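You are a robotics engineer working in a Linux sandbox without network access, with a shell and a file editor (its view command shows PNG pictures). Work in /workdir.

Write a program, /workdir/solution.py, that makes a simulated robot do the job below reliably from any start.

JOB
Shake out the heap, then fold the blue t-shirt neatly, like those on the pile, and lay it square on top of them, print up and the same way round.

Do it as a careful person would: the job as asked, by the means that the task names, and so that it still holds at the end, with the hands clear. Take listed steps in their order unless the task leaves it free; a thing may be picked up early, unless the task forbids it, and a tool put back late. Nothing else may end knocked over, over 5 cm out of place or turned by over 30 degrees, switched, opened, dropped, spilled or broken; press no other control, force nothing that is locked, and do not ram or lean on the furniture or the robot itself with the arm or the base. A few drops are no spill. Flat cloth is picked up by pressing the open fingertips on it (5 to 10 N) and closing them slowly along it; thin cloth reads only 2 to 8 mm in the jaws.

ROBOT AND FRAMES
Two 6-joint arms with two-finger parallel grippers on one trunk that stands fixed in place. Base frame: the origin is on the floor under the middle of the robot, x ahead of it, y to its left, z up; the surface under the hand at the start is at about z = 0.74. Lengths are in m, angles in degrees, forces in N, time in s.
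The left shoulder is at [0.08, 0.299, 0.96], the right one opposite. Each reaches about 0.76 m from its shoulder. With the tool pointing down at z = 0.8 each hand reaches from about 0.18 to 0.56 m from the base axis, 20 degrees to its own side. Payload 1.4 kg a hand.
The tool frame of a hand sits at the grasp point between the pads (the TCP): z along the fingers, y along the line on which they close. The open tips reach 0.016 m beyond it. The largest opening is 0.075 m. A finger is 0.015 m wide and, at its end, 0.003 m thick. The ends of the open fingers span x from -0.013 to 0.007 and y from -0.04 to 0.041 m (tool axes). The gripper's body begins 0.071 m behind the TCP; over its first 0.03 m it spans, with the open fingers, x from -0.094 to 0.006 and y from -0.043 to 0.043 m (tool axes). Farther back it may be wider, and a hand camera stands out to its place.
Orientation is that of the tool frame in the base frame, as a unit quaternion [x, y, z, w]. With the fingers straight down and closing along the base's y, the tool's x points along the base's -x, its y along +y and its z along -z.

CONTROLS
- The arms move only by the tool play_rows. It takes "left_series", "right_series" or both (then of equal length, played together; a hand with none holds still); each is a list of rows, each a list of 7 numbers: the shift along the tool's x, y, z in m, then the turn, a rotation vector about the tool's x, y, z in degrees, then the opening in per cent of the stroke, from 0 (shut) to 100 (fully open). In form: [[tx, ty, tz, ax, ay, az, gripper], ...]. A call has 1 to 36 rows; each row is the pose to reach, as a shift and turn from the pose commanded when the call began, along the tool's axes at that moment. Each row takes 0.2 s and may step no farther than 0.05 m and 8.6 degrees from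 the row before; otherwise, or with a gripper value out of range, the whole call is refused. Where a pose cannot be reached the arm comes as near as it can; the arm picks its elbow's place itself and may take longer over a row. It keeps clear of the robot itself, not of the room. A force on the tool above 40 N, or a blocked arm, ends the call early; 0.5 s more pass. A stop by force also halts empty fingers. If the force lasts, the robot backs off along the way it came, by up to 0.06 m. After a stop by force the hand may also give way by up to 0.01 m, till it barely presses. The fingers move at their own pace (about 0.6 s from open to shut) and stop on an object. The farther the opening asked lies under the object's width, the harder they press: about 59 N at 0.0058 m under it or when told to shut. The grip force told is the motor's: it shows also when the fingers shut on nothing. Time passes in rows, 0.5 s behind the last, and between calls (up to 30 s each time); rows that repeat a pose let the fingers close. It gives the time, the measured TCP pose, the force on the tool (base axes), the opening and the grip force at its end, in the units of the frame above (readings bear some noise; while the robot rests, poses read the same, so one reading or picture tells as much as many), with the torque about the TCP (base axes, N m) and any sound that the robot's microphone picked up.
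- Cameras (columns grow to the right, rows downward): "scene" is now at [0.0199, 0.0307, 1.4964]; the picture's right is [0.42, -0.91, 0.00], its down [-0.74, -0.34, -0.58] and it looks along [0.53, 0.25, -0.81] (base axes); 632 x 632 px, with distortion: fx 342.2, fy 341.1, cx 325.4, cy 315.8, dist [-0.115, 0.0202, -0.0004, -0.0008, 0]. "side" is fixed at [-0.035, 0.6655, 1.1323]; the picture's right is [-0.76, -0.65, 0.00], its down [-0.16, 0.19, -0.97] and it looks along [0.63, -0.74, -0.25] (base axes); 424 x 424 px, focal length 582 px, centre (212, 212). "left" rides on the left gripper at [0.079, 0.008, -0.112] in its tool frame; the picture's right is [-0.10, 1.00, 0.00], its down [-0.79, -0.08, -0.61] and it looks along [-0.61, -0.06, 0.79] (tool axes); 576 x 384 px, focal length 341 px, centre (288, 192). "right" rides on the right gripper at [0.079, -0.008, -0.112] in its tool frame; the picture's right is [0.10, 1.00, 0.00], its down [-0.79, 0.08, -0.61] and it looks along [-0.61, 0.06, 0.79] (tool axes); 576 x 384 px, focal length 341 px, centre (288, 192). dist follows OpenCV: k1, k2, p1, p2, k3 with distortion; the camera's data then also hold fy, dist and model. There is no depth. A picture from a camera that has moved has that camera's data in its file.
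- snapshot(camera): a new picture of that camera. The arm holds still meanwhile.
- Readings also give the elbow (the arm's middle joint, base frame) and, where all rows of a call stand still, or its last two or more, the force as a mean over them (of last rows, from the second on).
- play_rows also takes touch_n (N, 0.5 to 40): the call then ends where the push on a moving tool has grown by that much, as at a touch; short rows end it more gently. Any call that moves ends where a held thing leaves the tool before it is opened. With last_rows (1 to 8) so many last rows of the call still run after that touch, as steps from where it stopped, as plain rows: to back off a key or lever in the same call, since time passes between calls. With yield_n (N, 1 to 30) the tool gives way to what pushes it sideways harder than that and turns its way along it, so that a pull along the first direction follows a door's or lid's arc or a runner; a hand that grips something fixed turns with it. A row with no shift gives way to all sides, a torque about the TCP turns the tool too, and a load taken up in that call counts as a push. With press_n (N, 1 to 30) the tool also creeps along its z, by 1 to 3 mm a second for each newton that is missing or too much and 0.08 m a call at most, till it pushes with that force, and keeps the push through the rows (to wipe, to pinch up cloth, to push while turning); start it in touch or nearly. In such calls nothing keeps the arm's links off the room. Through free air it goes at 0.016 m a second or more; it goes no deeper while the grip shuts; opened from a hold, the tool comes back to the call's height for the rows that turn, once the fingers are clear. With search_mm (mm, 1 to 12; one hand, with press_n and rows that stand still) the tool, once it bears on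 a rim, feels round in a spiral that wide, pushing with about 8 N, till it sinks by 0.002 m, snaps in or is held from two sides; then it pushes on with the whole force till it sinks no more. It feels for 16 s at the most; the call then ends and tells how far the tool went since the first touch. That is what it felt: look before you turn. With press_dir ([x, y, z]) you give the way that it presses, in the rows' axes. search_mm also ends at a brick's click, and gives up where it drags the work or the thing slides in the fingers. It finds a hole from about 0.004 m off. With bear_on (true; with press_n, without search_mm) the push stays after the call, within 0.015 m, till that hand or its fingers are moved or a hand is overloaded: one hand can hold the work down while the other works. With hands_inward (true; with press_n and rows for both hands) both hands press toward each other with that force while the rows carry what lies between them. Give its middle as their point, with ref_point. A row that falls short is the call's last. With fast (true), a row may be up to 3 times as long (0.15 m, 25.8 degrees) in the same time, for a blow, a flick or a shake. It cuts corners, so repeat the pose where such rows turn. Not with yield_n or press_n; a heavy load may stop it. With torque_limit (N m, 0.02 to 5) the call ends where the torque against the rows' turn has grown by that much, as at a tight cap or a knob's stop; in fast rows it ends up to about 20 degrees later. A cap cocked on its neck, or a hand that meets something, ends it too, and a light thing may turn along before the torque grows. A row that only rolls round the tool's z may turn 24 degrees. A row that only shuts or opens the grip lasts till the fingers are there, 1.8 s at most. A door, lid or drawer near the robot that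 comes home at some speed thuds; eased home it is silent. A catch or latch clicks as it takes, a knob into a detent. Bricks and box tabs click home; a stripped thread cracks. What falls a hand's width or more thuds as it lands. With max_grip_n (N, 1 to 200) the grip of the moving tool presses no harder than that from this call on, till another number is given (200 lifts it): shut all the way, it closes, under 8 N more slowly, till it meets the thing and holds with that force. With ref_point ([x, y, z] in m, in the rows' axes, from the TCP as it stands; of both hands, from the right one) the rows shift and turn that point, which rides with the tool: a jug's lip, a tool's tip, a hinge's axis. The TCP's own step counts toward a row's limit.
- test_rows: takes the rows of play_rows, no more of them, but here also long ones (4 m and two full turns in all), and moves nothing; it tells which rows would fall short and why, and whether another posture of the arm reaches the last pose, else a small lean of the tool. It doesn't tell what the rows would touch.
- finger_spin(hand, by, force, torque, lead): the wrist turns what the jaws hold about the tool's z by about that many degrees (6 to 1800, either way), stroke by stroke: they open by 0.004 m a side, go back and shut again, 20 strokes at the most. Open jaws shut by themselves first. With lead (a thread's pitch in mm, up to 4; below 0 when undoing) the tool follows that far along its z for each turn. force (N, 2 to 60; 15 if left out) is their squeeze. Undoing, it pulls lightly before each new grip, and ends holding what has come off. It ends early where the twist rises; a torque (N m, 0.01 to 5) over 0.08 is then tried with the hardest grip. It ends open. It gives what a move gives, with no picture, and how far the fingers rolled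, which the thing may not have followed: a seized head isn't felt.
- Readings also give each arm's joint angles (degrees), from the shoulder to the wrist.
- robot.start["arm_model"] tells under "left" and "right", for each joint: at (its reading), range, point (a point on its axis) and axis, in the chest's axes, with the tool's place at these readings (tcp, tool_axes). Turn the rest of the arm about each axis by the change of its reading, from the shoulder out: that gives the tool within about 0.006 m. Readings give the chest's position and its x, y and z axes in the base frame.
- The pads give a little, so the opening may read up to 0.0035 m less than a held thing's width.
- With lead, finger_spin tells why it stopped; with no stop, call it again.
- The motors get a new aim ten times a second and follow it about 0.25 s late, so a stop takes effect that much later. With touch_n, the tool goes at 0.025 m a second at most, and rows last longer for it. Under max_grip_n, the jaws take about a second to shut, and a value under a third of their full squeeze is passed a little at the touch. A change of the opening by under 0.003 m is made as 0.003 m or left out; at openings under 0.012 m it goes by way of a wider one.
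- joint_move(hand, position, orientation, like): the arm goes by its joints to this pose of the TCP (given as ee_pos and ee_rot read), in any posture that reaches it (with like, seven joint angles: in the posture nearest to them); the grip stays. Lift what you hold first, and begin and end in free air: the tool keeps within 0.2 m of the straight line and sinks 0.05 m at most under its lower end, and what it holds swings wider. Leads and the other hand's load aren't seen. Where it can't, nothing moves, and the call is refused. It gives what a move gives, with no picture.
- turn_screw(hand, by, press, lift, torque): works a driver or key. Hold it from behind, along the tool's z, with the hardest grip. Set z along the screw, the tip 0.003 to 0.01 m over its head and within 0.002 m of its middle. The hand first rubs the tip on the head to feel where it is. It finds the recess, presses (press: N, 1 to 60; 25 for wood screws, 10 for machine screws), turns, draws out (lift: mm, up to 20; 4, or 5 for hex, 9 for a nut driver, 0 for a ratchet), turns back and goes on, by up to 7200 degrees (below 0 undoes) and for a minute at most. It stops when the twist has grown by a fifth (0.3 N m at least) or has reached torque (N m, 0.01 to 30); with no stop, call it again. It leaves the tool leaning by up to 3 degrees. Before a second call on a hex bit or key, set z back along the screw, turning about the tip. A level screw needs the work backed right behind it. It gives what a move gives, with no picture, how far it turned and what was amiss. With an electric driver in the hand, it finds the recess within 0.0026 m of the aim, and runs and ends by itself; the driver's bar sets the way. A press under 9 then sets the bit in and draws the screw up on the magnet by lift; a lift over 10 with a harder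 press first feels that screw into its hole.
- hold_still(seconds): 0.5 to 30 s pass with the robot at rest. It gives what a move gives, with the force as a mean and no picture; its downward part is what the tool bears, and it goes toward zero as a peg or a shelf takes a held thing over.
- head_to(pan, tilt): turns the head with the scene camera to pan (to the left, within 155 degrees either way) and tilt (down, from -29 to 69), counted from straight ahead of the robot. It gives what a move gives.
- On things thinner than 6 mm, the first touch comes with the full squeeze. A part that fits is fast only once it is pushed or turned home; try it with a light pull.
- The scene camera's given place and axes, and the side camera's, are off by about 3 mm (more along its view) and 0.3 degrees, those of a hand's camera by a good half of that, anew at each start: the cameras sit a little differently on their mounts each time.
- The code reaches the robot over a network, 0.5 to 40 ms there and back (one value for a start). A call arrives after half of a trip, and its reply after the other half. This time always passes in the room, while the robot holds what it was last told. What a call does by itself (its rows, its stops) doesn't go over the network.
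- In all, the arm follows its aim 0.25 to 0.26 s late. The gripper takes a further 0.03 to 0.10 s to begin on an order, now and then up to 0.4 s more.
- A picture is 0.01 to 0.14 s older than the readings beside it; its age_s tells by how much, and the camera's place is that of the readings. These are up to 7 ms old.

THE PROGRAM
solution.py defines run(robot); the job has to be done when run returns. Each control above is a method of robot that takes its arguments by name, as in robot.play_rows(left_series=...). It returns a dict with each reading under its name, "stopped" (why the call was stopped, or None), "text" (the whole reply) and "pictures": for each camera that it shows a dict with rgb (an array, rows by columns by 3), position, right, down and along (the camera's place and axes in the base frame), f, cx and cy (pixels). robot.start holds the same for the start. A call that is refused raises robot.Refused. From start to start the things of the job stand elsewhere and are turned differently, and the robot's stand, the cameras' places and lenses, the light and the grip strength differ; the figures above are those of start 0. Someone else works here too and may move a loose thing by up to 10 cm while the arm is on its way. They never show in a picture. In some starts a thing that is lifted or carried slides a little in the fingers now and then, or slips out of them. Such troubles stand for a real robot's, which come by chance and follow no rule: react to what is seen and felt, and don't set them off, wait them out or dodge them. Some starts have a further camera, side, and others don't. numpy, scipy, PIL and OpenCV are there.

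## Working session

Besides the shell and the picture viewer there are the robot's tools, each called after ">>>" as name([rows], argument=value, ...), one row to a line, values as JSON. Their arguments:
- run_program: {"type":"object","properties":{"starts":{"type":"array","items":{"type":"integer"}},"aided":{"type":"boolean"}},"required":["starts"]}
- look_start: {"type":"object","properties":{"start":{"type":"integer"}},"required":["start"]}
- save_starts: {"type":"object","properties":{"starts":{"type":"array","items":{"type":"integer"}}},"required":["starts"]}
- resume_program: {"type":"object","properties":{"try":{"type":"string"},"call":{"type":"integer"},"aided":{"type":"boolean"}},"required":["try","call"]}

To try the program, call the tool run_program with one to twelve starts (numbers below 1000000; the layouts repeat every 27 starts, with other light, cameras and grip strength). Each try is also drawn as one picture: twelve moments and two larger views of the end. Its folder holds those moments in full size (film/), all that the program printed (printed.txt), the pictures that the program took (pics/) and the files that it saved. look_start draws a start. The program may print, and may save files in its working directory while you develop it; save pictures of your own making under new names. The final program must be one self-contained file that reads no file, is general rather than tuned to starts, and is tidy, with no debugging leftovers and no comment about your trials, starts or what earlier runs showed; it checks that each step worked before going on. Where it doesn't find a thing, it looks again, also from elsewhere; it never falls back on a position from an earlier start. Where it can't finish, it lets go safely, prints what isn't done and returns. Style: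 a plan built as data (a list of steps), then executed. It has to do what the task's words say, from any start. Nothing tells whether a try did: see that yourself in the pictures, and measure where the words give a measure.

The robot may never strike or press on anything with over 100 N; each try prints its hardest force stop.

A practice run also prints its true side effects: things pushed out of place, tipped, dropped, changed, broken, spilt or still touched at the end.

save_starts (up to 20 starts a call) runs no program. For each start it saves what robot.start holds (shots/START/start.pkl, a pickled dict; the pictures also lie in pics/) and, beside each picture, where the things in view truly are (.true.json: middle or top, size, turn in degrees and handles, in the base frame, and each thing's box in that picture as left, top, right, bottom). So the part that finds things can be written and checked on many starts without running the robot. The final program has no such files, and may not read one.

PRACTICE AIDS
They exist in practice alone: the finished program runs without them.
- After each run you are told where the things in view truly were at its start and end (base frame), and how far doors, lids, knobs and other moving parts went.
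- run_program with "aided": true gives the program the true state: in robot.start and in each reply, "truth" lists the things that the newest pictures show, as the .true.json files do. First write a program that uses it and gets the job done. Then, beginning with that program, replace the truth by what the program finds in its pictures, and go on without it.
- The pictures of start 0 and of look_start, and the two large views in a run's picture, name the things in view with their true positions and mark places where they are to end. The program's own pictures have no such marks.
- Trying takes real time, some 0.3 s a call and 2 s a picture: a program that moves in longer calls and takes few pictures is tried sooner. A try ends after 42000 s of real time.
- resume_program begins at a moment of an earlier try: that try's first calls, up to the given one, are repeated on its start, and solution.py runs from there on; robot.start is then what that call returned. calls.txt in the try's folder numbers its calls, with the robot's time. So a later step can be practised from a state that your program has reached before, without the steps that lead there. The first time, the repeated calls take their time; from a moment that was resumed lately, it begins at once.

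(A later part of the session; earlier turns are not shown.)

```bash
cd /workdir && cat dev/p2_see.py
```

```text
# ---------------------------------------------------------------- seeing

CELL, CORNER, CELLS = 0.002, np.array([0.1, -0.7]), (500, 750)
GRID = CORNER + CELL * np.stack(np.indices(CELLS), axis=-1)


def project(camera, points):
    """Pixel columns and rows of points in the base frame."""
    ray = np.asarray(points, float) - camera["position"]
    depth = np.maximum(ray @ camera["along"], 1e-3)
    x, y = ray @ camera["right"] / depth, ray @ camera["down"] / depth
    k1, k2, p1, p2, k3 = camera.get("dist", np.zeros(5))
    r2 = np.minimum(x * x + y * y, 4.0)
    scale = 1 + r2 * (k1 + r2 * (k2 + r2 * k3))
    x, y = x * scale + 2 * p1 * x * y + p2 * (r2 + 2 * x * x), y * scale + p1 * (r2 + 2 * y * y) + 2 * p2 * x * y
    return np.stack([camera["f"] * x + camera["cx"], camera.get("fy", camera["f"]) * y + camera["cy"]], axis=-1)


def sample(camera, points):
    pixels = project(camera, points).astype(np.float32)
    picture = cv2.GaussianBlur(np.ascontiguousarray(camera["rgb"]).astype(np.float32), (0, 0), 0.6)
    return cv2.remap(picture, pixels[..., 0], pixels[..., 1], cv2.INTER_LINEAR)


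def white_balance(camera):
    """Gains that give the green table top its standard colour."""
    colours = sample(camera, np.dstack([GRID, np.full(CELLS, TABLE)])[100:340:4, 250:600:4]).reshape(-1, 3)
    greens = colours[(colours[:, 1] > colours[:, 0]) & (colours[:, 1] > 1.05 * colours[:, 2])]
    return np.array([120.0, 148.0, 118.0]) / np.median(greens, axis=0) if len(greens) > 200 else np.ones(3)


def colours_at(camera, points):
    """Masks of blue cloth, yellow print, white and green table top over a sheet of points."""
    r, g, b = np.moveaxis(sample(camera, points) * white_balance(camera), -1, 0)
    green = (g > 1.1 * r) & (g > 1.06 * b) & (g > 35)
    return {"blue": (b > 1.04 * g) & (b > 1.28 * r) & (b > 22),
            "yellow": (r > 1.5 * b) & (g > 1.45 * b) & (r > 0.82 * g) & (r > 80),
            "white": (g < 1.1 * r) & (np.minimum(np.minimum(r, g), b) > 105),
            "green": green}


def from_above(camera, z):
    return colours_at(camera, np.dstack([GRID, np.full(CELLS, z)]))


def disc(radius):
    size = 2 * round(radius / CELL) + 1
    return cv2.getStructuringElement(cv2.MORPH_ELLIPSE, (size, size))


def morph(mask, operation, radius):
    return cv2.morphologyEx(mask.astype(np.uint8), operation, disc(radius)) > 0


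def area(mask):
    return mask.sum() * CELL**2


def patches(mask, least=0.002):
    """The connected parts of a mask with at least this area, largest first, their holes filled."""
    labels, count = ndimage.label(mask)
    sizes = np.bincount(labels.ravel(), minlength=count + 1)[1:] * CELL**2
    return [ndimage.binary_fill_holes(labels == k + 1) for k in np.argsort(-sizes) if sizes[k] >= least]


def hull(mask):
    filled = np.zeros(CELLS, np.uint8)
    cv2.fillConvexPoly(filled, cv2.convexHull(cv2.findNonZero(mask.astype(np.uint8))), 1)
    return filled > 0


class Shape:
    """A region of the table as seen from above."""

    def __init__(self, mask):
        self.mask, self.points, self.area = mask, GRID[mask], area(mask)
        inside, outside = (cv2.distanceTransform(m.astype(np.uint8), cv2.DIST_L2, 5) for m in (mask, ~mask))
        self.field = CELL * np.where(mask, inside - 0.5, 0.5 - outside)
        contours = cv2.findContours(mask.astype(np.uint8), cv2.RETR_EXTERNAL, cv2.CHAIN_APPROX_NONE)[0]
        self.outline = CORNER + CELL * max(contours, key=len)[:, 0, ::-1]  # has the region on its left

    def depth(self, points):
        """How far inside the region points lie; below zero outside."""
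        cells = (np.asarray(points) - CORNER) / CELL
        return ndimage.map_coordinates(self.field, cells.reshape(-1, 2).T, order=1, mode="nearest").reshape(cells.shape[:-1])

    def tip_at(self, point, radius=0.042):
        """A place to pinch, just inside the outline at a point."""
        return self.points[np.linalg.norm(self.points - point, axis=1) < radius].mean(axis=0)

    def tip_near(self, point):
        return self.tip_at(self.outline[np.argmin(np.linalg.norm(self.outline - point, axis=1))])

    def tip_toward(self, angle):
        return self.tip_at(self.points[np.argmax(self.points @ unit(angle))])

    def sleeves(self, pinched):
        """Cuff corners, known by the armpit's notch beside them, as (place on the outline, side), best first."""
        cover = cv2.filter2D(self.mask.astype(np.float32), -1, disc(0.032) / disc(0.032).sum())
        bulge = 0.52 - cover[tuple(np.round((self.outline - CORNER) / CELL).astype(int).T)]
        clear = np.ones(len(bulge), bool)
        for point in pinched:
            clear &= np.linalg.norm(self.outline - point, axis=1) > 0.085
        corners = np.flatnonzero((bulge == ndimage.maximum_filter1d(bulge, 25, mode="wrap")) & (bulge > 0.07) & clear)
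        found = []
        for k in corners:
            near = (k + np.arange(-90, 91)) % len(bulge)
            apart = np.linalg.norm(self.outline[near] - self.outline[k], axis=1)
            notch = (0.01 - bulge[near]).clip(0, 0.16) * clear[near] * np.exp(-((apart - 0.11) / 0.05) ** 2)
            found.append((min(bulge[k], 0.2) * notch.max(), int(k), 1 if np.argmax(notch) < 90 else -1))
        return [(k, side) for score, k, side in sorted(found, reverse=True) if score > 0.009]

    def shoulder_line(self, cuff, side):
        """The outline from a cuff over the collar to the other cuff, or None if it does not show."""
        line = np.roll(self.outline, -cuff, axis=0)
        line = line if side > 0 else line[::-1]
        apart = np.linalg.norm(line - line[0], axis=1)
        falling = np.flatnonzero((apart < np.maximum.accumulate(apart) - 0.025) & (np.arange(len(line)) > 60))
        line = line[:np.argmax(apart[:falling[0]]) + 1]
        own = to_local(line[0], heading(line[-1] - line[0]), line) * [1, -side]
        span, (along, bulge) = own[-1, 0], own[np.argmax(own[:, 1])]
        return line if 0.44 < span < 0.56 and 0.08 < bulge < 0.17 and 0.3 < along / span < 0.7 else None

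    def box(self, near_angle):
        """Middle, heading and size of the rectangle that fits best, turned about like near_angle."""
        angles = near_angle + np.arange(-45, 45, 0.5)
        spans = [np.percentile(to_local(0, angle, self.outline), [4, 96], axis=0) for angle in angles]
        gaps = [np.abs(to_local(0, angle, self.outline)[:, None] - span).min(axis=(1, 2)).clip(max=0.01).mean()
                for angle, span in zip(angles, spans)]
        best = int(np.argmin(gaps))
        return to_base(0, angles[best], spans[best].mean(axis=0)), angles[best], spans[best][1] - spans[best][0] + CELL


def cloth_in(colours, free):
    """Blue cloth together with its print."""
    large_white = morph(morph(colours["white"], cv2.MORPH_OPEN, 0.022), cv2.MORPH_DILATE, 0.02)
    ink = colours["yellow"] | (colours["white"] & free & ~large_white)
    return morph(colours["blue"] | (morph(colours["blue"] | ink, cv2.MORPH_CLOSE, 0.008) & morph(ink, cv2.MORPH_DILATE, 0.008)),
                 cv2.MORPH_OPEN, 0.003)


class Table:
    """The table top, the pile on it and the free room beside the pile."""

    def __init__(self, camera):
        colours = from_above(camera, TABLE)
        greens = patches(morph(colours["green"], cv2.MORPH_OPEN, 0.004), 0.1)
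        if not greens:
            raise Trouble("the table is not in sight")
        self.top = hull(greens[0])
        self.top_depth = Shape(self.top).depth
        self.pile = self.find_pile(camera)
        taken = morph(self.top & colours["white"], cv2.MORPH_OPEN, 0.003)
        cloth = morph(cloth_in(colours, False) & self.top, cv2.MORPH_DILATE, 0.006)
        open_top = morph((colours["green"] | cloth) & self.top & ~taken, cv2.MORPH_OPEN, 0.004)
        self.board = np.all(np.abs(to_local(*self.pile, GRID) + [0.008, 0]) < BOARD / 2 + 0.004, axis=-1)
        behind_pile = np.all(np.abs(to_local(*self.pile, GRID)) < BOARD / 2 + 0.07, axis=-1) & ~colours["green"]
        self.taken = self.board | (behind_pile & hull(self.pile_seen(cloth)))
        self.free = Shape(patches(open_top | self.taken, 0.1)[0] & ~self.taken)

    def pile_seen(self, cloth):
        return min(patches(cloth, 0.015), key=lambda patch: np.linalg.norm(GRID[patch].mean(axis=0) - self.pile[0]))

    def find_pile(self, camera):
        """Middle and collar heading of the stack of blue cloth that has a white board round it."""
        colours, found = from_above(camera, PILE_TOP - 0.021), []
        for patch in patches(cloth_in(colours, False) & morph(self.top, cv2.MORPH_DILATE, 0.03), 0.03):
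            rim = morph(patch, cv2.MORPH_DILATE, 0.02) & ~patch
            sun = colours["yellow"] & patch
            if colours["white"][rim].mean() > 0.2 and area(sun) > 0.002:
                shape = Shape(patch)
                middle, angle, size = shape.box(heading(shape.points.mean(axis=0) - GRID[sun].mean(axis=0)))
                if np.all(np.abs(size - FOLDED) < 0.04):
                    found.append((middle + 0.002 * unit(angle), angle))
        if not found:
            raise Trouble("the pile is not in sight")
        return found[0]

    def shirt(self, camera, z=TABLE + 0.004):
        """The loose shirt, and whether it shows its print."""
        colours = from_above(camera, z)
        room = morph(self.top, cv2.MORPH_DILATE, 0.03) & ~morph(self.taken, cv2.MORPH_DILATE, 0.004)
        parts = patches(cloth_in(colours, self.free.field > 0.012) & room, 0.008)
        parts = [part for part in parts if self.top[part].mean() > 0.5]
        if not parts:
            raise Trouble("the shirt is not in sight")
        shirt = Shape(parts[0])
        shirt.face_up = area(colours["yellow"] & shirt.mask) > 0.0004 or area(colours["white"] & (shirt.field > 0.006)) > 0.0015
        return shirt


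class Template:
    """A stretch of outline that has the cloth on its left."""

    def __init__(self, corners):
        corners = np.array(corners, float)
        points, normals = [], []
        for a, b in zip(corners, corners[1:]):
            count = max(2, round(np.linalg.norm(b - a) / 0.012))
            points += [a + (b - a) * (k + 0.5) / count for k in range(count)]
            normals += [unit(heading(b - a) + 90)] * count
        self.points, self.inward = np.array(points), np.array(normals)

    def misfit(self, shape, placings):
        """The mean gap, each at most 0.015 m, between outline and template for rows of (x, y, angle)."""
        turn, gap = np.radians(placings[:, 2:]), 0.0
        for offset in (-0.006, 0.006):
            x, y = (self.points + offset * self.inward).T
            placed = np.stack([x * np.cos(turn) - y * np.sin(turn), x * np.sin(turn) + y * np.cos(turn)], axis=-1)
            gap = gap + np.abs(shape.depth(placings[:, None, :2] + placed) - offset) / 2
        return np.minimum(gap, 0.015).mean(axis=1)

    def fit(self, shape, near_angle):
        """Misfit and placing of the best match that is turned about like near_angle."""
        def placings(middles, angles):
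            return np.vstack([np.column_stack([middles - to_base(0, angle, pivot), np.full(len(middles), angle)]) for angle in angles])

        pivot, found = self.points.mean(axis=0), []
        middles = GRID[::6, ::6][shape.field[::6, ::6] > 0.02]
        trials = placings(middles, near_angle + np.arange(-36, 37, 6.0))
        for best in trials[np.argsort(self.misfit(shape, trials))[:4]]:
            for size in (1.0, 1.0, 0.5, 0.5, 0.25, 0.25, 0.12):
                trials = placings(to_base(best[:2], best[2], pivot) + 0.005 * size * (np.array(list(np.ndindex(3, 3))) - 1),
                                  best[2] + 2.5 * size * np.array([-1, 0, 1]))
                scores = self.misfit(shape, trials)
                best = trials[np.argmin(scores)]
            found.append((float(scores.min()), Placing(best[:2], best[2])))
        return min(found, key=lambda match: match[0])


class Placing:
    """Where the shirt's own coordinates (down from the collar, out to one side) lie on the table."""

    def __init__(self, origin, angle, side=1):
        self.origin, self.angle, self.side = np.array(origin), float(angle), float(side)

    def at(self, points):
        return to_base(self.origin, self.angle, np.asarray(points) * [1, self.side])

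    def own(self, points):
        return to_local(self.origin, self.angle, points) * [1, self.side]


BACK_NECK, COLLAR, SEAM = (0.02, 0.0), (0.0, 0.057), (0.04, 0.152)
CUFF_TOP, CUFF_LOW, ARMPIT, HEM = (0.125, 0.262), (0.21, 0.2), (0.195, 0.17), (0.47, 0.17)
LENGTH, HALF_WIDTH = HEM
BODY = Template([(0.3, -HALF_WIDTH), (LENGTH, -HALF_WIDTH), HEM, (0.3, HALF_WIDTH)])
HALF_OUTLINE = [HEM, ARMPIT, CUFF_LOW, CUFF_TOP, SEAM, COLLAR, BACK_NECK]
WHOLE = Template(HALF_OUTLINE + [(down, -out) for down, out in HALF_OUTLINE[-2::-1]] + [HEM])
```

```bash
cd /workdir && sed -n 1,420p dev/p3_job.py
```

```text
# ---------------------------------------------------------------- the job

PARK = {"left": np.array([0.17, 0.55, 0.965, 60, 5]), "right": np.array([0.17, -0.55, 0.965, -60, 5])}
HALF_FOLDED, INSET = 0.106, 0.02
# Rows of the swing that lays the shirt out: place along the shirt, height, and share of the hands' turn.
FLING = [(0.34, 0.54, 0), (0.22, 0.53, 0), (0.1, 0.53, 0), (0.1, 0.515, 0), (0.1, 0.43, 0.03), (0.165, 0.33, 0.16), (0.24, 0.26, 0.3),
         (0.3, 0.2, 0.44), (0.35, 0.145, 0.58), (0.39, 0.095, 0.72), (0.42, 0.055, 0.85), (0.44, 0.028, 0.95), (0.452, 0.012, 1)]
TUNE = {"open": 50}


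def roomiest(table, side, angles, on_table, in_reach):
    """The placing that best keeps some points on the free table top and others within a hand's reach."""
    x, y, angle = (a.ravel() for a in np.meshgrid(np.arange(0.22, 0.6, 0.008), np.arange(-0.24, 0.56, 0.008), angles))
    cos, sin = np.cos(np.radians(angle)), np.sin(np.radians(angle))

    def placed(point):
        return np.stack([x + point[0] * cos - side * point[1] * sin, y + point[0] * sin + side * point[1] * cos], axis=-1)

    margins = [table.free.depth(placed(point)) for point in on_table]
    for hand, point, reach in in_reach:
        margins += [reach - np.linalg.norm(placed(point) - SHOULDER[hand][:2], axis=1), placed(point)[:, 0] - 0.24]
    best = int(np.argmin(np.exp(-np.array(margins).clip(-0.3) / 0.012).sum(axis=0)))
    log("  station", x[best], y[best], angle[best], np.array(margins)[:, best])  # DEV
    return Placing((x[best], y[best]), angle[best], side)


class Job:
    def __init__(self, robot):
        self.robot, self.arms = robot, Arms(robot)
        self.table = self.spreading = self.folding = self.shirt = self.hem_toward = self.placing = None
        self.let_go_at = []

    # ------------------------------------------------------------ looking

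    def picture(self, tag=""):
        reply = self.robot.snapshot(camera="scene")
        log_look(reply, tag)  # DEV
        return reply["pictures"]["scene"]

    def park(self):
        arms = self.arms
        hands = [hand for hand in HANDS if distance(arms.pose[hand][:3], PARK[hand][:3]) > 0.02]
        if hands:
            arms.play({hand: [(arms.shifted(hand, up=max(0, 0.88 - arms.pose[hand][2])), None), (PARK[hand], 50)]
                       for hand in hands}, speed=0.55)
        for hand in sorted(arms.unsure):
            arms.anchor(hand)

    def survey(self):
        """Finds table and pile, and chooses where to spread the shirt and where to fold it."""
        self.park()
        for pan, tilt in ((3, 55), (-15, 52), (15, 50), (0, 45)):
            self.robot.head_to(pan=pan, tilt=tilt)
            try:
                return self.lay_out(Table(self.picture("survey")))
            except Trouble as trouble:
                missing = trouble
        raise missing

    def lay_out(self, table):
        self.table, self.arms.pile = table, table.pile
        self.spreading = roomiest(
            table, -1, np.arange(70, 135, 3.0),
            [(0, -0.02), (0.54, -0.02), (-0.02, 0.2), (0.57, 0.2), (0.06, 0.39), (0.47, 0.39), (0.6, 0.14)],
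            [("right", (0, 0), PINCH_REACH), ("left", (0.54, 0), PINCH_REACH), ("left", (0.14, 0.33), PINCH_REACH),
             ("left", (0.42, 0.33), PINCH_REACH), ("right", (0.1, 0.27), PINCH_REACH), ("right", (0, 0.4), 0.78)])
        self.folding = roomiest(
            table, 1, np.arange(-110, -55, 2.0),
            [(0.04, -0.152), (0.14, -0.22), (LENGTH, -HALF_WIDTH), (LENGTH, 0), HEM, CUFF_TOP, CUFF_LOW],
            [("left", (0.14, 0.2), PINCH_REACH), ("right", (0.45, 0.15), PINCH_REACH), ("left", (0.45, 0.086), PINCH_REACH),
             ("right", (0.04, -0.12), 0.69), ("left", (0.44, 0.12), 0.73), ("right", (0.04, -0.086), 0.69)])
        log("  pile", table.pile)  # DEV

    def clear_view(self, tag=""):
        """Takes the hands out of the way and looks for the shirt, and whether the pile is where it was."""
        self.park()
        camera = self.picture(tag)
        try:
            if distance(self.table.find_pile(camera)[0], self.table.pile[0]) > 0.015:
                self.lay_out(Table(camera))
        except Trouble:
            pass
        try:
            self.shirt = self.table.shirt(camera)
        except Trouble:
            self.survey()
            self.shirt = self.table.shirt(self.picture(tag))
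        return self.shirt

    # ------------------------------------------------------------ holding cloth

    def spot(self, hand, target):
        """The place nearest to a target where a hand can pinch the shirt."""
        shirt = self.shirt
        points = shirt.points[(shirt.field[shirt.mask] > 0.016) & (self.table.top_depth(shirt.points) > 0.016)]
        too_far = np.linalg.norm(points - SHOULDER[hand][:2], axis=1) > PINCH_REACH + 0.01
        return points[np.argmin(np.linalg.norm(points - target, axis=1) + too_far)]

    def grips(self, points, yaws=None):
        """Poses in which the hands can pinch at these points, or None."""
        wishes = {}
        for hand, point in points.items():
            away = point - SHOULDER[hand][:2]
            far = max(0.0, np.linalg.norm(away) - 0.42)
            wishes[hand] = facing(hand, point - (0.004 + 0.04 * far) * unit(heading(away)), TABLE - 0.012 - 0.06 * far,
                                  yaw=yaws[hand] if yaws else None)
        poses, gap = self.arms.resolved(wishes)
        log("  grips", points, poses, round(gap, 3))  # DEV
        in_reach = all(distance(poses[hand][:2], wishes[hand][:2]) < 0.02 for hand in poses)
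        return poses if in_reach and gap > 0.015 and min(map(self.table.top_depth, points.values())) > 0.012 else None

    def pinch(self, points, yaws=None, opening=50):
        """Presses the open fingertips on the cloth and closes them along it; a hand that misses tries farther in."""
        def at(hand, z):
            return np.array([*poses[hand][:2], z, *poses[hand][3:]])

        arms, middle = self.arms, self.shirt.points.mean(axis=0)
        for attempt in range(3):
            poses = self.grips(points, yaws)
            if poses is None:
                raise Trouble("the cloth is out of reach")
            if attempt == 0:
                arms.play({hand: [(at(hand, 0.85), opening)] for hand in poses}, speed=0.5)
            arms.play({hand: [(at(hand, z), opening + 20 * attempt) for z in (0.81, 0.77, 0.75, 0.737, poses[hand][2] - 0.005 * attempt)]
                       + [(None, None), (None, 0)] for hand in poses})
            points = {hand: point + 0.012 * unit(heading(middle - point)) for hand, point in points.items() if not arms.holds(hand)}
            if not points:
                return
            log("  MISS", list(points))  # DEV
        raise Trouble("the fingers catch no cloth")

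    def check_hold(self, hands):
        for hand in hands:
            if not self.arms.holds(hand):
                raise Trouble(f"the {hand} hand has lost the cloth")

    def release(self, hands, press=0.0):
        """Opens the fingers, smoothing the pinched cloth out if they press on it, and lifts them."""
        arms = self.arms
        self.let_go_at = [arms.position(hand)[:2] for hand in hands]
        arms.play({hand: [(arms.shifted(hand, up=-press), None), (None, 50), (arms.shifted(hand, up=0.02), None),
                          (arms.shifted(hand, up=0.06), None)] for hand in hands})

    def shake(self, hands):
        arms = self.arms
        arms.play({hand: [(arms.shifted(hand, up=-0.09), None), (arms.pose[hand], None)] * 2 + [(None, None)] for hand in hands}, speed=0.65)
        self.check_hold(hands)

    def carry(self, stages, speed):
        self.arms.play({hand: [(stage[hand], None) for stage in stages] for hand in stages[0]}, speed=speed)

    def lay_line(self, point):
        """Lifts the shirt by one point, shakes it and lays it down at full length, that point to the right."""
        def over(along, z, tilt):
            return {"left": facing("left", self.spreading.at((along, 0.14)), z, tilt)}

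        self.pinch({"left": point})
        self.carry([{"left": self.arms.shifted("left", up=0.14)}, over(0.46, 1.36, 80)], speed=0.5)
        self.shake(["left"])
        self.carry([over(0.58, 1.33, 80), over(0.01, 0.765, 10)], speed=0.33)
        self.release(["left"])
        self.hem_toward = None

    def lay_across(self, ends, by_cuffs=False):
        """Lifts the shirt by two ends, pulls it taut, shakes it and draws it over the table toward the robot.

        Held by its cuffs it is let down early, so that the hem stays in reach.
        """
        def place(out=0.22, z=1.2, tilt=70):
            start = max(0.0, (0.5 - span) / 2)
            return {hand: facing(hand, self.spreading.at((along, out)), z, tilt) for hand, along in zip(HANDS, (start + span, start))}

        arms = self.arms
        self.pinch(ends)
        span = min(0.5, distance(*(arms.position(hand) for hand in HANDS)) - 0.01)
        self.carry([{hand: arms.shifted(hand, up=0.1) for hand in HANDS}, place()], speed=0.4)
        for _ in range(4):
            self.check_hold(HANDS)
            slack = self.slack()
            if slack < 0.002 or span >= 0.56:
                break
            span = min(0.56, span + float(np.clip(slack, 0.01, 0.12)))
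            self.carry([place()], speed=0.225)
            if slack < 0.02:
                break
        self.shake(HANDS)
        hang = TABLE + (0.35 if span > 0.45 else 0.43)
        landing = place(0.0, TABLE + 0.16, 35) if by_cuffs else place(0.07, 0.8, 20)
        self.carry([place(0.44, hang + 0.06, 80), place(0.43, hang - 0.02, 75), landing, place(0.0, 0.752, 8)], speed=0.3)
        self.release(HANDS)
        self.hem_toward = self.spreading.angle - 90

    def lay_by_hem(self, corners):
        """Lifts the shirt by its hem, shakes it, swings it out and draws it flat over the folding place."""
        def place(down, height, tilt=8, towards=self.folding.angle, yaws=None):
            return {hand: facing(hand, to_base(self.folding.at((down, 0)), towards, (0, side * span / 2)), TABLE + height, tilt,
                                 yaws and yaws[hand]) for hand, side in zip(HANDS, (1, -1))}

        def swung(down, height, share):
            return {hand: np.append(pose[:3], (first[hand] + share * (last[hand] - first[hand]))[3:])
                    for hand, pose in place(down, height).items()}

        arms = self.arms
        self.pinch(corners)
        across = arms.position("left") - arms.position("right")
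        span, towards = np.linalg.norm(across), wrap(heading(across) - 90)
        untwisted = {hand: arms.pose[hand][3] + self.folding.angle - towards for hand in HANDS}
        first, last = arms.resolved(place(*FLING[2][:2], 80))[0], arms.resolved(place(*FLING[-1][:2], yaws=untwisted))[0]
        turning = np.linspace(towards, self.folding.angle, 2 + int(abs(towards - self.folding.angle) / 30))[:-1]
        self.carry([{hand: arms.shifted(hand, up=0.1) for hand in HANDS}] + [place(0.3, 0.54, 70, angle) for angle in turning]
                   + [swung(*FLING[0])], speed=0.4)
        self.shake(HANDS)
        self.picture("by hem")  # DEV
        if "side" in self.robot.start["pictures"]: log_look(self.robot.snapshot(camera="side"), "by hem")  # DEV
        self.carry([swung(*row) for row in FLING[1:]], speed=0.7)
        self.check_hold(HANDS)
        self.release(HANDS, press=0.018)
        self.hem_toward = self.folding.angle

    def slack(self):
        """By how much the cloth between the raised hands is longer than their span, judged by its sag."""
        ends, drops = [self.arms.position(hand) for hand in HANDS], np.arange(-0.05, 0.25, 0.003)
        colours = colours_at(self.picture("held"), (np.mean(ends, axis=0) - drops[:, None] * [0, 0, 1])[None])
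        sag = drops[np.argmax(colours["blue"][0] | colours["yellow"][0])]
        log("  span %.3f sag %.3f" % (distance(*ends), sag))  # DEV
        return math.hypot(distance(*ends), 2 * max(sag, 0)) - distance(*ends)

    def fold_over(self, points, crease, angle, layers):
        """Pinches points and carries them over a crease to their mirror places."""
        arms, paths, yaws = self.arms, {}, {}
        for hand, point in points.items():
            ends = np.array([point, to_base(crease, angle, to_local(crease, angle, point) * [1, -1])]) - SHOULDER[hand][:2]
            yaws[hand] = heading(max(ends, key=np.linalg.norm))
        self.pinch(points, yaws, TUNE["open"])
        for hand in points:
            along, out = to_local(crease, angle, arms.position(hand)[:2])
            paths[hand] = [(np.array([*to_base(crease, angle, (along, out * math.cos(turn))),
                                      TABLE + layers + (0.7 * abs(out) + 0.01) * math.sin(turn), arms.pose[hand][3], 8]), None)
                           for turn in np.radians([20, 45, 70, 95, 120, 145, 165, 180])]
        arms.play(paths, speed=0.2)
        self.picture("fold held")  # DEV
        self.check_hold(points)
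        self.release(list(points), press=0.008)

    # ------------------------------------------------------------ steps

    def shake_out(self):
        """Lifts the heap by its near edge, shakes it and lays it down in a line."""
        shirt = self.clear_view("heap")
        self.lay_line(shirt.tip_toward(heading(SHOULDER["left"][:2] / 2 - shirt.points.mean(axis=0))))

    def spread(self):
        """Lays the shirt out by one end after another till both corners of its hem lie open and in reach."""
        for _ in range(ROUNDS):
            shirt = self.clear_view("laid")
            if self.hem_grips(shirt):
                return
            cuffs = next(filter(self.grips, self.cuff_grips(shirt)), None)
            if cuffs:
                self.lay_across(cuffs, by_cuffs=True)
                continue
            first = next((point for point in self.first_grips(shirt) if self.grips({"left": point})), None)
            self.lay_line(shirt.tip_at(shirt.points.mean(axis=0), 0.2) if first is None else first)
            shirt = self.clear_view("line")
            ends = {hand: shirt.tip_toward(self.spreading.angle + turn) for hand, turn in zip(HANDS, (0, 180))}
            if distance(*ends.values()) > 0.36:
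                self.lay_across(ends)
        raise Trouble("the shirt does not open")

    def hem_grips(self, shirt):
        """Points in the corners of the hem, if possible so that the shirt will come to lie on its face; or None."""
        if self.hem_toward is None or shirt.area < 0.11:
            return None
        misfit, body = BODY.fit(shirt, self.hem_toward)
        log("  body misfit %.4f area %.3f" % (misfit, shirt.area), body.at((LENGTH, 0)), body.angle, "face up", shirt.face_up)  # DEV
        if misfit > (0.007 if self.hem_toward == self.folding.angle else 0.0047):
            return None
        for side in (-1, 1) if shirt.face_up else (1, -1):
            tips = {hand: shirt.tip_near(body.at((LENGTH, sign * HALF_WIDTH))) for hand, sign in zip(HANDS, (side, -side))}
            corners = {hand: self.spot(hand, tip) for hand, tip in tips.items()}
            uncrossed = abs(wrap(heading(tips["left"] - tips["right"]) - 90)) < 125
            if uncrossed and all(distance(tips[hand], corners[hand]) < 0.02 for hand in HANDS) and self.grips(corners):
                return corners
        return None

    def cuff_grips(self, shirt):
        """Pairs of points at the ends of the two sleeves."""
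        pairs = [line[[0, -1]] for line in (shirt.shoulder_line(*sleeve) for sleeve in shirt.sleeves(self.let_go_at)) if line is not None]
        if self.hem_toward is not None and shirt.area > 0.11:
            misfit, body = BODY.fit(shirt, self.hem_toward)
            if misfit < 0.0055:
                pairs.append(body.at([(0.1, 0.33), (0.1, -0.33)]))
        for pair in pairs:
            yield {hand: shirt.tip_near(point) for hand, point in zip(HANDS, sorted(pair, key=lambda point: -point[1]))}

    def first_grips(self, shirt):
        """Where to take the shirt next: best by a sleeve, else by an end."""
        log("  sleeves", [(shirt.outline[k], side) for k, side in shirt.sleeves(self.let_go_at)], "area %.3f" % shirt.area)  # DEV
        if len(self.let_go_at) != 1:
            yield from (shirt.tip_at(shirt.outline[cuff]) for cuff, _ in shirt.sleeves(self.let_go_at))
            yield shirt.tip_toward(self.spreading.angle - 90)
        yield from (shirt.tip_toward(self.spreading.angle + turn) for turn in (0, -90, 180, 90))

    def lay_face_down(self):
        """Lays the shirt out by its hem till it lies flat on its face."""
        for attempt in range(3):
            corners = self.hem_grips(self.shirt)
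            if corners is None:
                break
            self.lay_by_hem(corners)
            shirt = self.clear_view("flat")
            misfit, self.placing = WHOLE.fit(shirt, self.folding.angle)
            log("  flat misfit %.4f area %.3f" % (misfit, shirt.area), self.placing.origin, self.placing.angle, shirt.face_up)  # DEV
            if not shirt.face_up and misfit < 0.008 + 0.002 * attempt:
                return
        raise Trouble("the shirt does not lie flat on its face")

    def fold_side(self, side, crease, angle):
        self.fold_over({"left": self.spot("left", self.placing.at((0.14, side * 0.225))),
                        "right": self.spot("right", self.placing.at((LENGTH, side * HALF_WIDTH)))}, crease, angle, 0.008)

    def fold_near_side(self):
        """Folds the near side and its sleeve onto the back."""
        self.fold_side(-1, self.placing.at((0, -HALF_FOLDED)), self.placing.angle)

    def fold_far_side(self):
        """Folds the far side in, so that a strip as wide as the pile is left."""
        own = self.placing.own(self.clear_view("one side").outline)
        near = own[(own[:, 1] < 0) & (own[:, 0] > 0.08) & (own[:, 0] < LENGTH - 0.06)]
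        slope, offset = np.polyfit(*near.T, 1)
        log("  near edge at collar %.3f hem %.3f" % (offset, offset + slope * LENGTH))  # DEV
        self.fold_side(1, self.placing.at((0, offset + 2 * HALF_FOLDED)), self.placing.angle + math.degrees(slope))

    def fold_hem(self):
        """Folds the hem up to the shoulders."""
        middle, angle, size = self.clear_view("strip").box(self.placing.angle)
        log("  strip", middle, angle, size)  # DEV
        self.fold_over({hand: to_base(middle, angle, (size[0] / 2 - INSET, side * (size[1] / 2 - INSET))) for hand, side in zip(HANDS, (1, -1))},
                       middle + 0.008 * unit(angle), angle + 90, 0.014)

    def lay_on_pile(self):
        """Lifts the folded shirt by its fold, turns its face up and draws it onto the pile."""
        def pair(centre, towards):
            return {hand: to_base(centre, towards, (0, side * half)) for hand, side in zip(HANDS, (1, -1))}

        def stage(centre, share, z, tilt):
            return {hand: facing(hand, point, z, tilt, yaws[hand] + share * turn) for hand, point in pair(centre, angle + share * turn).items()}

        arms = self.arms
        middle, angle, size = self.clear_view("packet").box(self.placing.angle)
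        log("  packet", middle, angle, size)  # DEV
        pile, collar = self.table.pile
        half, hang, turn = size[1] / 2 - INSET, size[0] - INSET, wrap(collar - angle)
        fold, end = to_base(middle, angle, (size[0] / 2 - INSET, 0)), to_base(pile, collar, (INSET - size[0] / 2, 0))
        landing = arms.resolved({hand: facing(hand, point, PILE_TOP, yaw=collar) for hand, point in pair(end, collar).items()})[0]
        self.pinch(pair(fold, angle), {hand: landing[hand][3] - turn for hand in HANDS}, TUNE["open"])
        yaws = {hand: arms.pose[hand][3] for hand in HANDS}
        lifted, beyond, high = fold - 0.12 * unit(angle), end + (hang + 0.015) * unit(collar), PILE_TOP + hang + 0.045
        self.carry([stage(lifted + share * (beyond - lifted), share, high, 10 + 55 * share) for share in np.linspace(0, 1, 6)], speed=0.225)
        self.check_hold(HANDS)
        self.picture("hanging")  # DEV
        if "side" in self.robot.start["pictures"]: log_look(self.robot.snapshot(camera="side"), "hanging")  # DEV
        self.carry([stage(beyond + u * (end - beyond), 1, PILE_TOP + 0.016 + (hang - 0.01) * (1 - u * u), 65 - 57 * u * u)
                    for u in np.linspace(0, 1, 9)], speed=0.18)
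        self.picture("placed held")  # DEV
        self.release(HANDS, press=0.012)
        self.park()
        self.picture("final")  # DEV
        if "side" in self.robot.start["pictures"]: log_look(self.robot.snapshot(camera="side"), "final")  # DEV

    def let_go(self):
        """Lowers whatever is held onto the table, opens the hands and takes them clear."""
        arms = self.arms
        for _ in range(4):
            try:
                empty = [hand for hand in HANDS if arms.opening[hand] < 10 and not arms.holds(hand)]
                if empty:
                    arms.play({hand: [(None, 50)] for hand in empty})
                holding = [hand for hand in HANDS if arms.holds(hand)]
                if self.spreading and any(arms.pose[hand][2] > 0.82 for hand in holding):
                    self.carry([{hand: facing(hand, self.spreading.at((0.4 if hand == "left" else 0.12, 0.1)), 0.78) for hand in holding}], speed=0.3)
                if holding:
                    self.release(holding)
                self.let_go_at = []
                return self.park()
            except (Trouble, self.robot.Refused):
                continue


# Each step: what it does, how, and which step to go back to if it fails.
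PLAN = [
    ("find the table and the pile", Job.survey, 0),
    ("shake out the heap", Job.shake_out, 1),
    ("spread the shirt", Job.spread, 2),
    ("lay it on its face", Job.lay_face_down, 2),
    ("fold the near side in", Job.fold_near_side, 2),
    ("fold the far side in", Job.fold_far_side, 2),
    ("fold the hem up", Job.fold_hem, 2),
    ("lay it on the pile", Job.lay_on_pile, 2),
]
ROUNDS, SETBACKS = 8, 6


def run(robot):
    robot = Counting(robot)  # DEV
    job, step, setbacks = Job(robot), 0, 0
    variant = int(robot.start["pictures"]["scene"]["f"] * 10)  # DEV
    TUNE.update(open=[50, 35][variant % 2]); log("TUNE", TUNE)  # DEV
    while step < len(PLAN):
        name, action, back_to = PLAN[step]
        log("STEP", name, "t", job.arms.reading["time"])  # DEV
        try:
            action(job)
            step += 1
            if step == 1 and robot.start["time"] > 0: step = resume(job)  # DEV
        except (Trouble, robot.Refused) as trouble:
            log("TROUBLE", trouble)  # DEV
            job.let_go()
```

```bash
cd /workdir && sed -n 420,430p dev/p3_job.py; cat dev/d_log.py dev/d_resume.py dev/d_tail.py dev/lab.py dev/seq.py dev/grid.py dev/short.sh dev/build.sh; ls runs | tail -30
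```

```text
            job.let_go()
            setbacks += 1
            if setbacks > SETBACKS or step > 3:
                print(f"Not done: {name} ({trouble}).")
                return
            step = back_to
import time, pickle, json, traceback
np.set_printoptions(precision=3, suppress=True, linewidth=200, legacy="1.25")
LOG = {"t0": time.time(), "n": 0, "moves": [], "looks": [], "time": 0, "limit": 175, "step": ""}
def log(*a):
    if a[0] == "STEP": LOG["step"] = a[1]
    with open("log.txt", "a") as f: print(*a, file=f)
class TimeUp(Exception): pass
class Counting:
    def __init__(s, r): s._r = r; s.start = r.start; s.Refused = r.Refused
    def __getattr__(s, name):
        def f(**kw):
            early = LOG["step"].startswith(("shake", "spread"))
            if early and LOG["time"] > LOG["limit"] and name == "snapshot": raise TimeUp()
            o = getattr(s._r, name)(**kw); LOG["n"] += 1; LOG["last"] = o; LOG["time"] = o.get("time", LOG["time"])
            if name == "joint_move": log("  #%d joint_move" % LOG["n"], o["time"])
            return o
        return f
def log_move(arms, paths, chunk):
    r = arms.reading
    s = f"  #{LOG['n']} t={r['time']} real={time.time()-LOG['t0']:.0f} rows={len(chunk)}" + (f" STOP={r['stopped']}" if r['stopped'] else "")
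    gap = min(arm_gaps(row.get('left', arms.pose['left'])[None, :5], row.get('right', arms.pose['right'])[None, :5])[0, 0] for row in chunk)
    if gap < 0.06: s += f" gap={gap:.3f}"
    for h in paths:
        s += f"\n      {h[0]} {arms.pose[h][:3]} y{arms.pose[h][3]:.0f} t{arms.pose[h][4]:.0f} err={((arms.position(h)-arms.pose[h][:3])*1000).round().astype(int)} F={np.round(r[h+'_wrist_force']).astype(int)} w={arms.width(h)*1000:.1f}"
    extra = [l for l in r['text'].split('\n') if not l.startswith(('left_', 'right_', 'time', 'chest', 'head', 'left joints allow', 'right joints allow'))]
    if extra: s += f"\n      TEXT {extra}"
    log(s)
    LOG["moves"].append(dict(n=LOG['n'], rows=chunk, r={k: v for k, v in r.items() if k not in ('pictures', 'arm_model')}))
    pickle.dump(LOG["moves"], open("moves.pkl", "wb"))
def log_look(reply, tag=""):
    t = [t for t in reply.get("truth", []) if t["name"] == "blue t-shirt"]
    log(f"  #{LOG['n']} LOOK {tag}", *([{k: v for k, v in t[0].items() if k not in ("name", "corners")}] if t else []))
    LOG["looks"].append(dict(n=LOG['n'], tag=tag, truth=reply.get("truth"), r={k: v for k, v in reply.items() if k not in ('pictures', 'text', 'arm_model', 'truth')}))
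    pickle.dump(LOG["looks"], open("looks.pkl", "wb"))




def resume(job):
    LOG["limit"] = job.arms.reading["time"] + 60
    job.hem_toward = job.spreading.angle - 90
    return 2


_run = run
def run(robot):
    try: _run(robot)
    except TimeUp: log("TIME UP")
    except Exception: log(traceback.format_exc()); print("CRASH")
    log("END", LOG["time"])
import sys,time; sys.path.insert(0,'/workdir/dev')
from tops import looks,sheet,rundirs,glob,pickle,os,re
import geo
def load(p):
    cam=geo.load(p); return {a:(np.array(b) if isinstance(b,list) else b) for a,b in cam.items()}
exec(''.join(open('/workdir/dev/'+f).read() for f in ('p0_head.py','p1_arm.py','p2_see.py')))
np.set_printoptions(precision=3,suppress=True,linewidth=200)
class Canvas:
    def __init__(s,cam,xr=(0.14,0.86),yr=(-0.22,0.62),res=0.0026,z=0.744,text=''):
        s.im=geo.top(cam,xr=xr,yr=yr,res=res,grid=False,z=z); s.xr,s.yr,s.res=xr,yr,res; s.row=14
        if text: s.text(text)
    def px(s,q): q=np.asarray(q); return np.stack([(s.yr[1]-q[...,1])/s.res,(s.xr[1]-q[...,0])/s.res],-1).round().astype(np.int32)
    def line(s,Q,c,closed=False): cv2.polylines(s.im,[s.px(Q)],closed,c,1,cv2.LINE_AA)
    def dot(s,q,c,r=3): cv2.circle(s.im,tuple(map(int,s.px(np.asarray(q)[:2]))),r,c,-1)
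    def text(s,t,c=(255,255,0)): cv2.putText(s.im,t,(3,s.row),0,0.45,c,1,cv2.LINE_AA); s.row+=15
    def truth(s,l):
        t=[t for t in (l['truth'] or []) if t['name']=='blue t-shirt']
        if t:
            for q,c in zip(t[0]['own_corners']+[t[0]['neck']],[(255,0,0),(255,128,0),(0,255,255),(255,255,255),(255,0,255)]): s.dot(q,c)
"""seq.py RUNPREFIX TAGREGEX starts... : one row of top views per start"""
import sys; sys.path.insert(0,'/workdir/dev')
from tops import *
rows=[]
for s in sys.argv[3:]:
    d=f'/workdir/runs/{sys.argv[1]}_start{s}'
    rows.append([tile(d,l,p,0.0036,xr=(0.14,0.8),yr=(-0.2,0.6)) for l,p in looks(d) if re.fullmatch(sys.argv[2],l['tag']) and 'scene' in p])
n=min(9,max(map(len,rows))); blank=np.zeros_like(rows[0][0])
sheet([im for r in rows for im in (r+[blank]*n)[:n]],n)
"""grid.py RUNPREFIX TAGREGEX cols res starts... : all matching top views in a grid"""
import sys; sys.path.insert(0,'/workdir/dev')
from tops import *
ims=[]
for s in sys.argv[5:]:
    d=f'/workdir/runs/{sys.argv[1]}_start{s}'
    ims+=[tile(d,l,p,float(sys.argv[4]),xr=(0.14,0.8),yr=(-0.45 if 'final' in sys.argv[2] else -0.2,0.6)) for l,p in looks(d) if re.fullmatch(sys.argv[2],l['tag']) and 'scene' in p]
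sheet(ims,int(sys.argv[3]))
grep -E "TUNE|STEP|TROUBLE|MISS|misfit|span|near edge|strip|packet|STOP|Error|Trace|NOTE" $1/log.txt | grep -v LOOK | cut -c1-${2:-150}
cd /workdir/dev; cat p0_head.py d_log.py p1_arm.py p2_see.py p3_job.py d_resume.py d_tail.py > ../solution.py
009_start23
009_start25
009_start8
010_start0
010_start1
010_start10
010_start13
010_start2
010_start3
010_start4
010_start5
010_start6
010_start7
010_start8
010_start9
011_start0
011_start1
011_start10
011_start11
011_start15
011_start3
011_start4
011_start5
011_start6
011_start7
011_start8
011_start9
012_start0
013_start0
014_start4
```

View /workdir/start0/pics/000_scene.png

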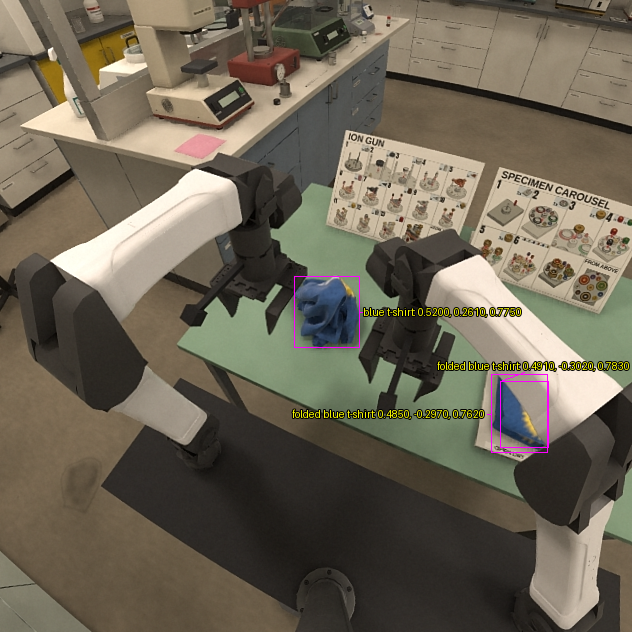

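```bash
cd /workdir && grep LOOK runs/014_start4/log.txt | cut -c1-60 | tail -60; cat dev/tops.py dev/geo.py
```

```text
  #149 LOOK laid {'centre': [0.387, 0.186, 0.748], 'top_z': 
  #153 LOOK held {'centre': [0.518, 0.171, 1.094], 'top_z': 
  #159 LOOK laid {'centre': [0.343, 0.155, 0.751], 'top_z': 
  #167 LOOK line {'centre': [0.44, 0.214, 0.754], 'top_z': 0
  #171 LOOK held {'centre': [0.529, 0.197, 1.077], 'top_z': 
  #177 LOOK laid {'centre': [0.395, 0.197, 0.748], 'top_z': 
  #185 LOOK line {'centre': [0.457, 0.203, 0.754], 'top_z': 
  #189 LOOK held {'centre': [0.534, 0.168, 1.043], 'top_z': 
  #195 LOOK laid {'centre': [0.415, 0.182, 0.749], 'top_z': 
  #199 LOOK held {'centre': [0.518, 0.159, 1.133], 'top_z': 
  #204 LOOK laid {'centre': [0.315, 0.182, 0.759], 'top_z': 
  #212 LOOK line {'centre': [0.433, 0.177, 0.755], 'top_z': 
  #216 LOOK held {'centre': [0.526, 0.134, 1.068], 'top_z': 
  #222 LOOK laid {'centre': [0.391, 0.154, 0.751], 'top_z': 
  #226 LOOK held {'centre': [0.518, 0.178, 1.049], 'top_z': 
  #232 LOOK laid {'centre': [0.339, 0.185, 0.751], 'top_z': 
  #237 LOOK by hem {'centre': [0.439, -0.036, 1.035], 'top_z
  #241 LOOK flat {'centre': [0.469, 0.095, 0.745], 'top_z': 
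  #247 LOOK by hem {'centre': [0.463, -0.059, 1.085], 'top_z
  #251 LOOK flat {'centre': [0.458, 0.046, 0.747], 'top_z': 
  #252 LOOK laid {'centre': [0.458, 0.046, 0.747], 'top_z': 
  #260 LOOK line {'centre': [0.451, 0.147, 0.756], 'top_z': 
  #264 LOOK held {'centre': [0.53, 0.148, 1.062], 'top_z': 1
  #269 LOOK laid {'centre': [0.421, 0.158, 0.752], 'top_z': 
  #273 LOOK held {'centre': [0.512, 0.118, 1.093], 'top_z': 
  #278 LOOK laid {'centre': [0.343, 0.141, 0.754], 'top_z': 
  #286 LOOK line {'centre': [0.463, 0.201, 0.755], 'top_z': 
  #290 LOOK held {'centre': [0.535, 0.215, 1.067], 'top_z': 
  #296 LOOK laid {'centre': [0.392, 0.213, 0.748], 'top_z': 
  #304 LOOK line {'centre': [0.456, 0.196, 0.755], 'top_z': 
  #308 LOOK held {'centre': [0.533, 0.163, 1.062], 'top_z': 
  #313 LOOK laid {'centre': [0.413, 0.171, 0.748], 'top_z': 
  #317 LOOK held {'centre': [0.517, 0.131, 1.084], 'top_z': 
  #322 LOOK laid {'centre': [0.344, 0.155, 0.75], 'top_z': 0
  #330 LOOK line {'centre': [0.454, 0.204, 0.755], 'top_z': 
  #334 LOOK held {'centre': [0.528, 0.216, 1.045], 'top_z': 
  #340 LOOK laid {'centre': [0.387, 0.221, 0.75], 'top_z': 0
  #348 LOOK line {'centre': [0.449, 0.184, 0.751], 'top_z': 
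  #352 LOOK held {'centre': [0.526, 0.165, 1.059], 'top_z': 
  #358 LOOK laid {'centre': [0.401, 0.178, 0.748], 'top_z': 
  #362 LOOK held {'centre': [0.518, 0.135, 1.089], 'top_z': 
  #367 LOOK laid {'centre': [0.342, 0.153, 0.751], 'top_z': 
  #375 LOOK line {'centre': [0.432, 0.197, 0.759], 'top_z': 
  #379 LOOK held {'centre': [0.534, 0.17, 1.065], 'top_z': 1
  #385 LOOK laid {'centre': [0.409, 0.187, 0.747], 'top_z': 
  #389 LOOK held {'centre': [0.528, 0.142, 1.082], 'top_z': 
  #394 LOOK laid {'centre': [0.353, 0.171, 0.749], 'top_z': 
  #404 LOOK line {'centre': [0.448, 0.196, 0.757], 'top_z': 
  #408 LOOK held {'centre': [0.522, 0.146, 1.052], 'top_z': 
  #413 LOOK laid {'centre': [0.418, 0.16, 0.748], 'top_z': 0
  #417 LOOK held {'centre': [0.519, 0.173, 1.06], 'top_z': 1
  #423 LOOK laid {'centre': [0.349, 0.175, 0.749], 'top_z': 
  #428 LOOK by hem {'centre': [0.448, -0.036, 1.05], 'top_z'
  #432 LOOK flat {'centre': [0.454, 0.085, 0.744], 'top_z': 
  #437 LOOK fold held {'centre': [0.492, 0.078, 0.746], 'top
  #440 LOOK one side {'centre': [0.493, 0.077, 0.747], 'top_
  #444 LOOK fold held {'centre': [0.487, 0.08, 0.749], 'top_
  #447 LOOK strip {'centre': [0.487, 0.079, 0.749], 'top_z':
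  #451 LOOK fold held {'centre': [0.498, 0.174, 0.758], 'top
  #454 LOOK packet {'centre': [0.496, 0.172, 0.758], 'top_z'
import sys,glob,pickle,os,re
sys.path.insert(0,'/workdir/dev')
from geo import *
def looks(d):
    L=pickle.load(open(d+'/looks.pkl','rb')); P=sorted(p for p in glob.glob(d+'/pics/*.png') if not os.path.basename(p).startswith('000_'))
    return [(l,p) for l,p in zip(L,P[len(P)-len(L):])]
def tile(d,l,p,res=0.0024,xr=(0.14,0.86),yr=(-0.22,0.62),marks=True):
    im=top(load(p),xr=xr,yr=yr,res=res,grid=False,z=0.745)
    px=lambda q:(int((yr[1]-q[1])/res),int((xr[1]-q[0])/res))
    t=[t for t in (l['truth'] or []) if t['name']=='blue t-shirt']
    if t and marks and 'own_corners' in t[0]:
        for q,c in zip(t[0]['own_corners']+[t[0]['neck']],[(255,0,0),(255,128,0),(0,255,255),(255,255,255),(255,0,255)]): cv2.circle(im,px(q),3,c,-1)
    cv2.putText(im,f"{d.split('start')[-1]} #{l['n']} {l['tag']}",(3,14),0,0.5,(255,255,0),1,cv2.LINE_AA)
    return im
def sheet(ims,cols,out='/workdir/tmp/a.jpg'):
    h,w=max(i.shape[0] for i in ims),max(i.shape[1] for i in ims); W=np.zeros((h*((len(ims)+cols-1)//cols),w*cols,3),np.uint8)
    for j,i in enumerate(ims): W[h*(j//cols):h*(j//cols)+i.shape[0],w*(j%cols):w*(j%cols)+i.shape[1]]=i
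    save(out,W)
def rundirs(pat): return sorted(glob.glob('/workdir/runs/'+pat+'*'),key=lambda d:[int(x) for x in re.findall(r'\d+',d)])
if __name__=='__main__':
    res=float(sys.argv[4]) if len(sys.argv)>4 else 0.0028
    ims=[tile(d,l,p,res) for d in rundirs(sys.argv[1]) for l,p in looks(d) if re.fullmatch(sys.argv[2],l['tag']) and 'scene' in p]
    sheet(ims,int(sys.argv[3]))
import numpy as np, cv2, json, pickle
from scipy.spatial.transform import Rotation as Rot
def project(cam, P):
    P=np.asarray(P,float); d=P-np.asarray(cam['position'])
    z=d@np.asarray(cam['along']); x=d@np.asarray(cam['right'])/z; y=d@np.asarray(cam['down'])/z
    if cam.get('dist') is not None:
        k1,k2,p1,p2,k3=cam['dist']; r2=x*x+y*y; r2=np.minimum(r2,4)
        s=1+k1*r2+k2*r2**2+k3*r2**3
        x,y=x*s+2*p1*x*y+p2*(r2+2*x*x), y*s+p1*(r2+2*y*y)+2*p2*x*y
    u=cam['f']*x+cam['cx']; v=cam.get('fy',cam['f'])*y+cam['cy']
    u=np.where(z>0.01,u,-1e4)
    return np.stack([u,v],-1)
def top(cam,z=0.74,xr=(0.1,1.2),yr=(-0.8,0.9),res=0.002,grid=True):
    xs=np.arange(xr[1],xr[0],-res); ys=np.arange(yr[1],yr[0],-res)
    X,Y=np.meshgrid(xs,ys,indexing='ij')
    uv=project(cam,np.stack([X,Y,np.full_like(X,z)],-1)).astype(np.float32)
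    im=cv2.remap(cam['rgb'],uv[...,0],uv[...,1],cv2.INTER_CUBIC)
    if grid:
        for x in np.arange(np.ceil(xr[0]*10)/10,xr[1],0.1):
            r=int(round((xr[1]-x)/res)); cv2.putText(im,f'{x:.1f}',(0,r),0,0.4,(255,0,0))
            for y in np.arange(np.ceil(yr[0]*10)/10,yr[1],0.1):
                c=int(round((yr[1]-y)/res)); cv2.circle(im,(c,r),1,(255,0,0),-1)
        for y in np.arange(np.ceil(yr[0]*10)/10,yr[1],0.1):
            c=int(round((yr[1]-y)/res)); cv2.putText(im,f'{y:.1f}',(c-10,12),0,0.4,(255,0,0))
    return im
def load(path):
    cam=json.load(open(path.replace('.png','.json'))); cam['rgb']=cv2.imread(path)[...,::-1].copy(); return cam
def save(path,im): cv2.imwrite(path,im[...,::-1])
```

```bash
cd /workdir && python3 dev/grid.py 014 'flat|one side|strip|packet|fold held' 4 0.002 4
```

```text
(no output)
```

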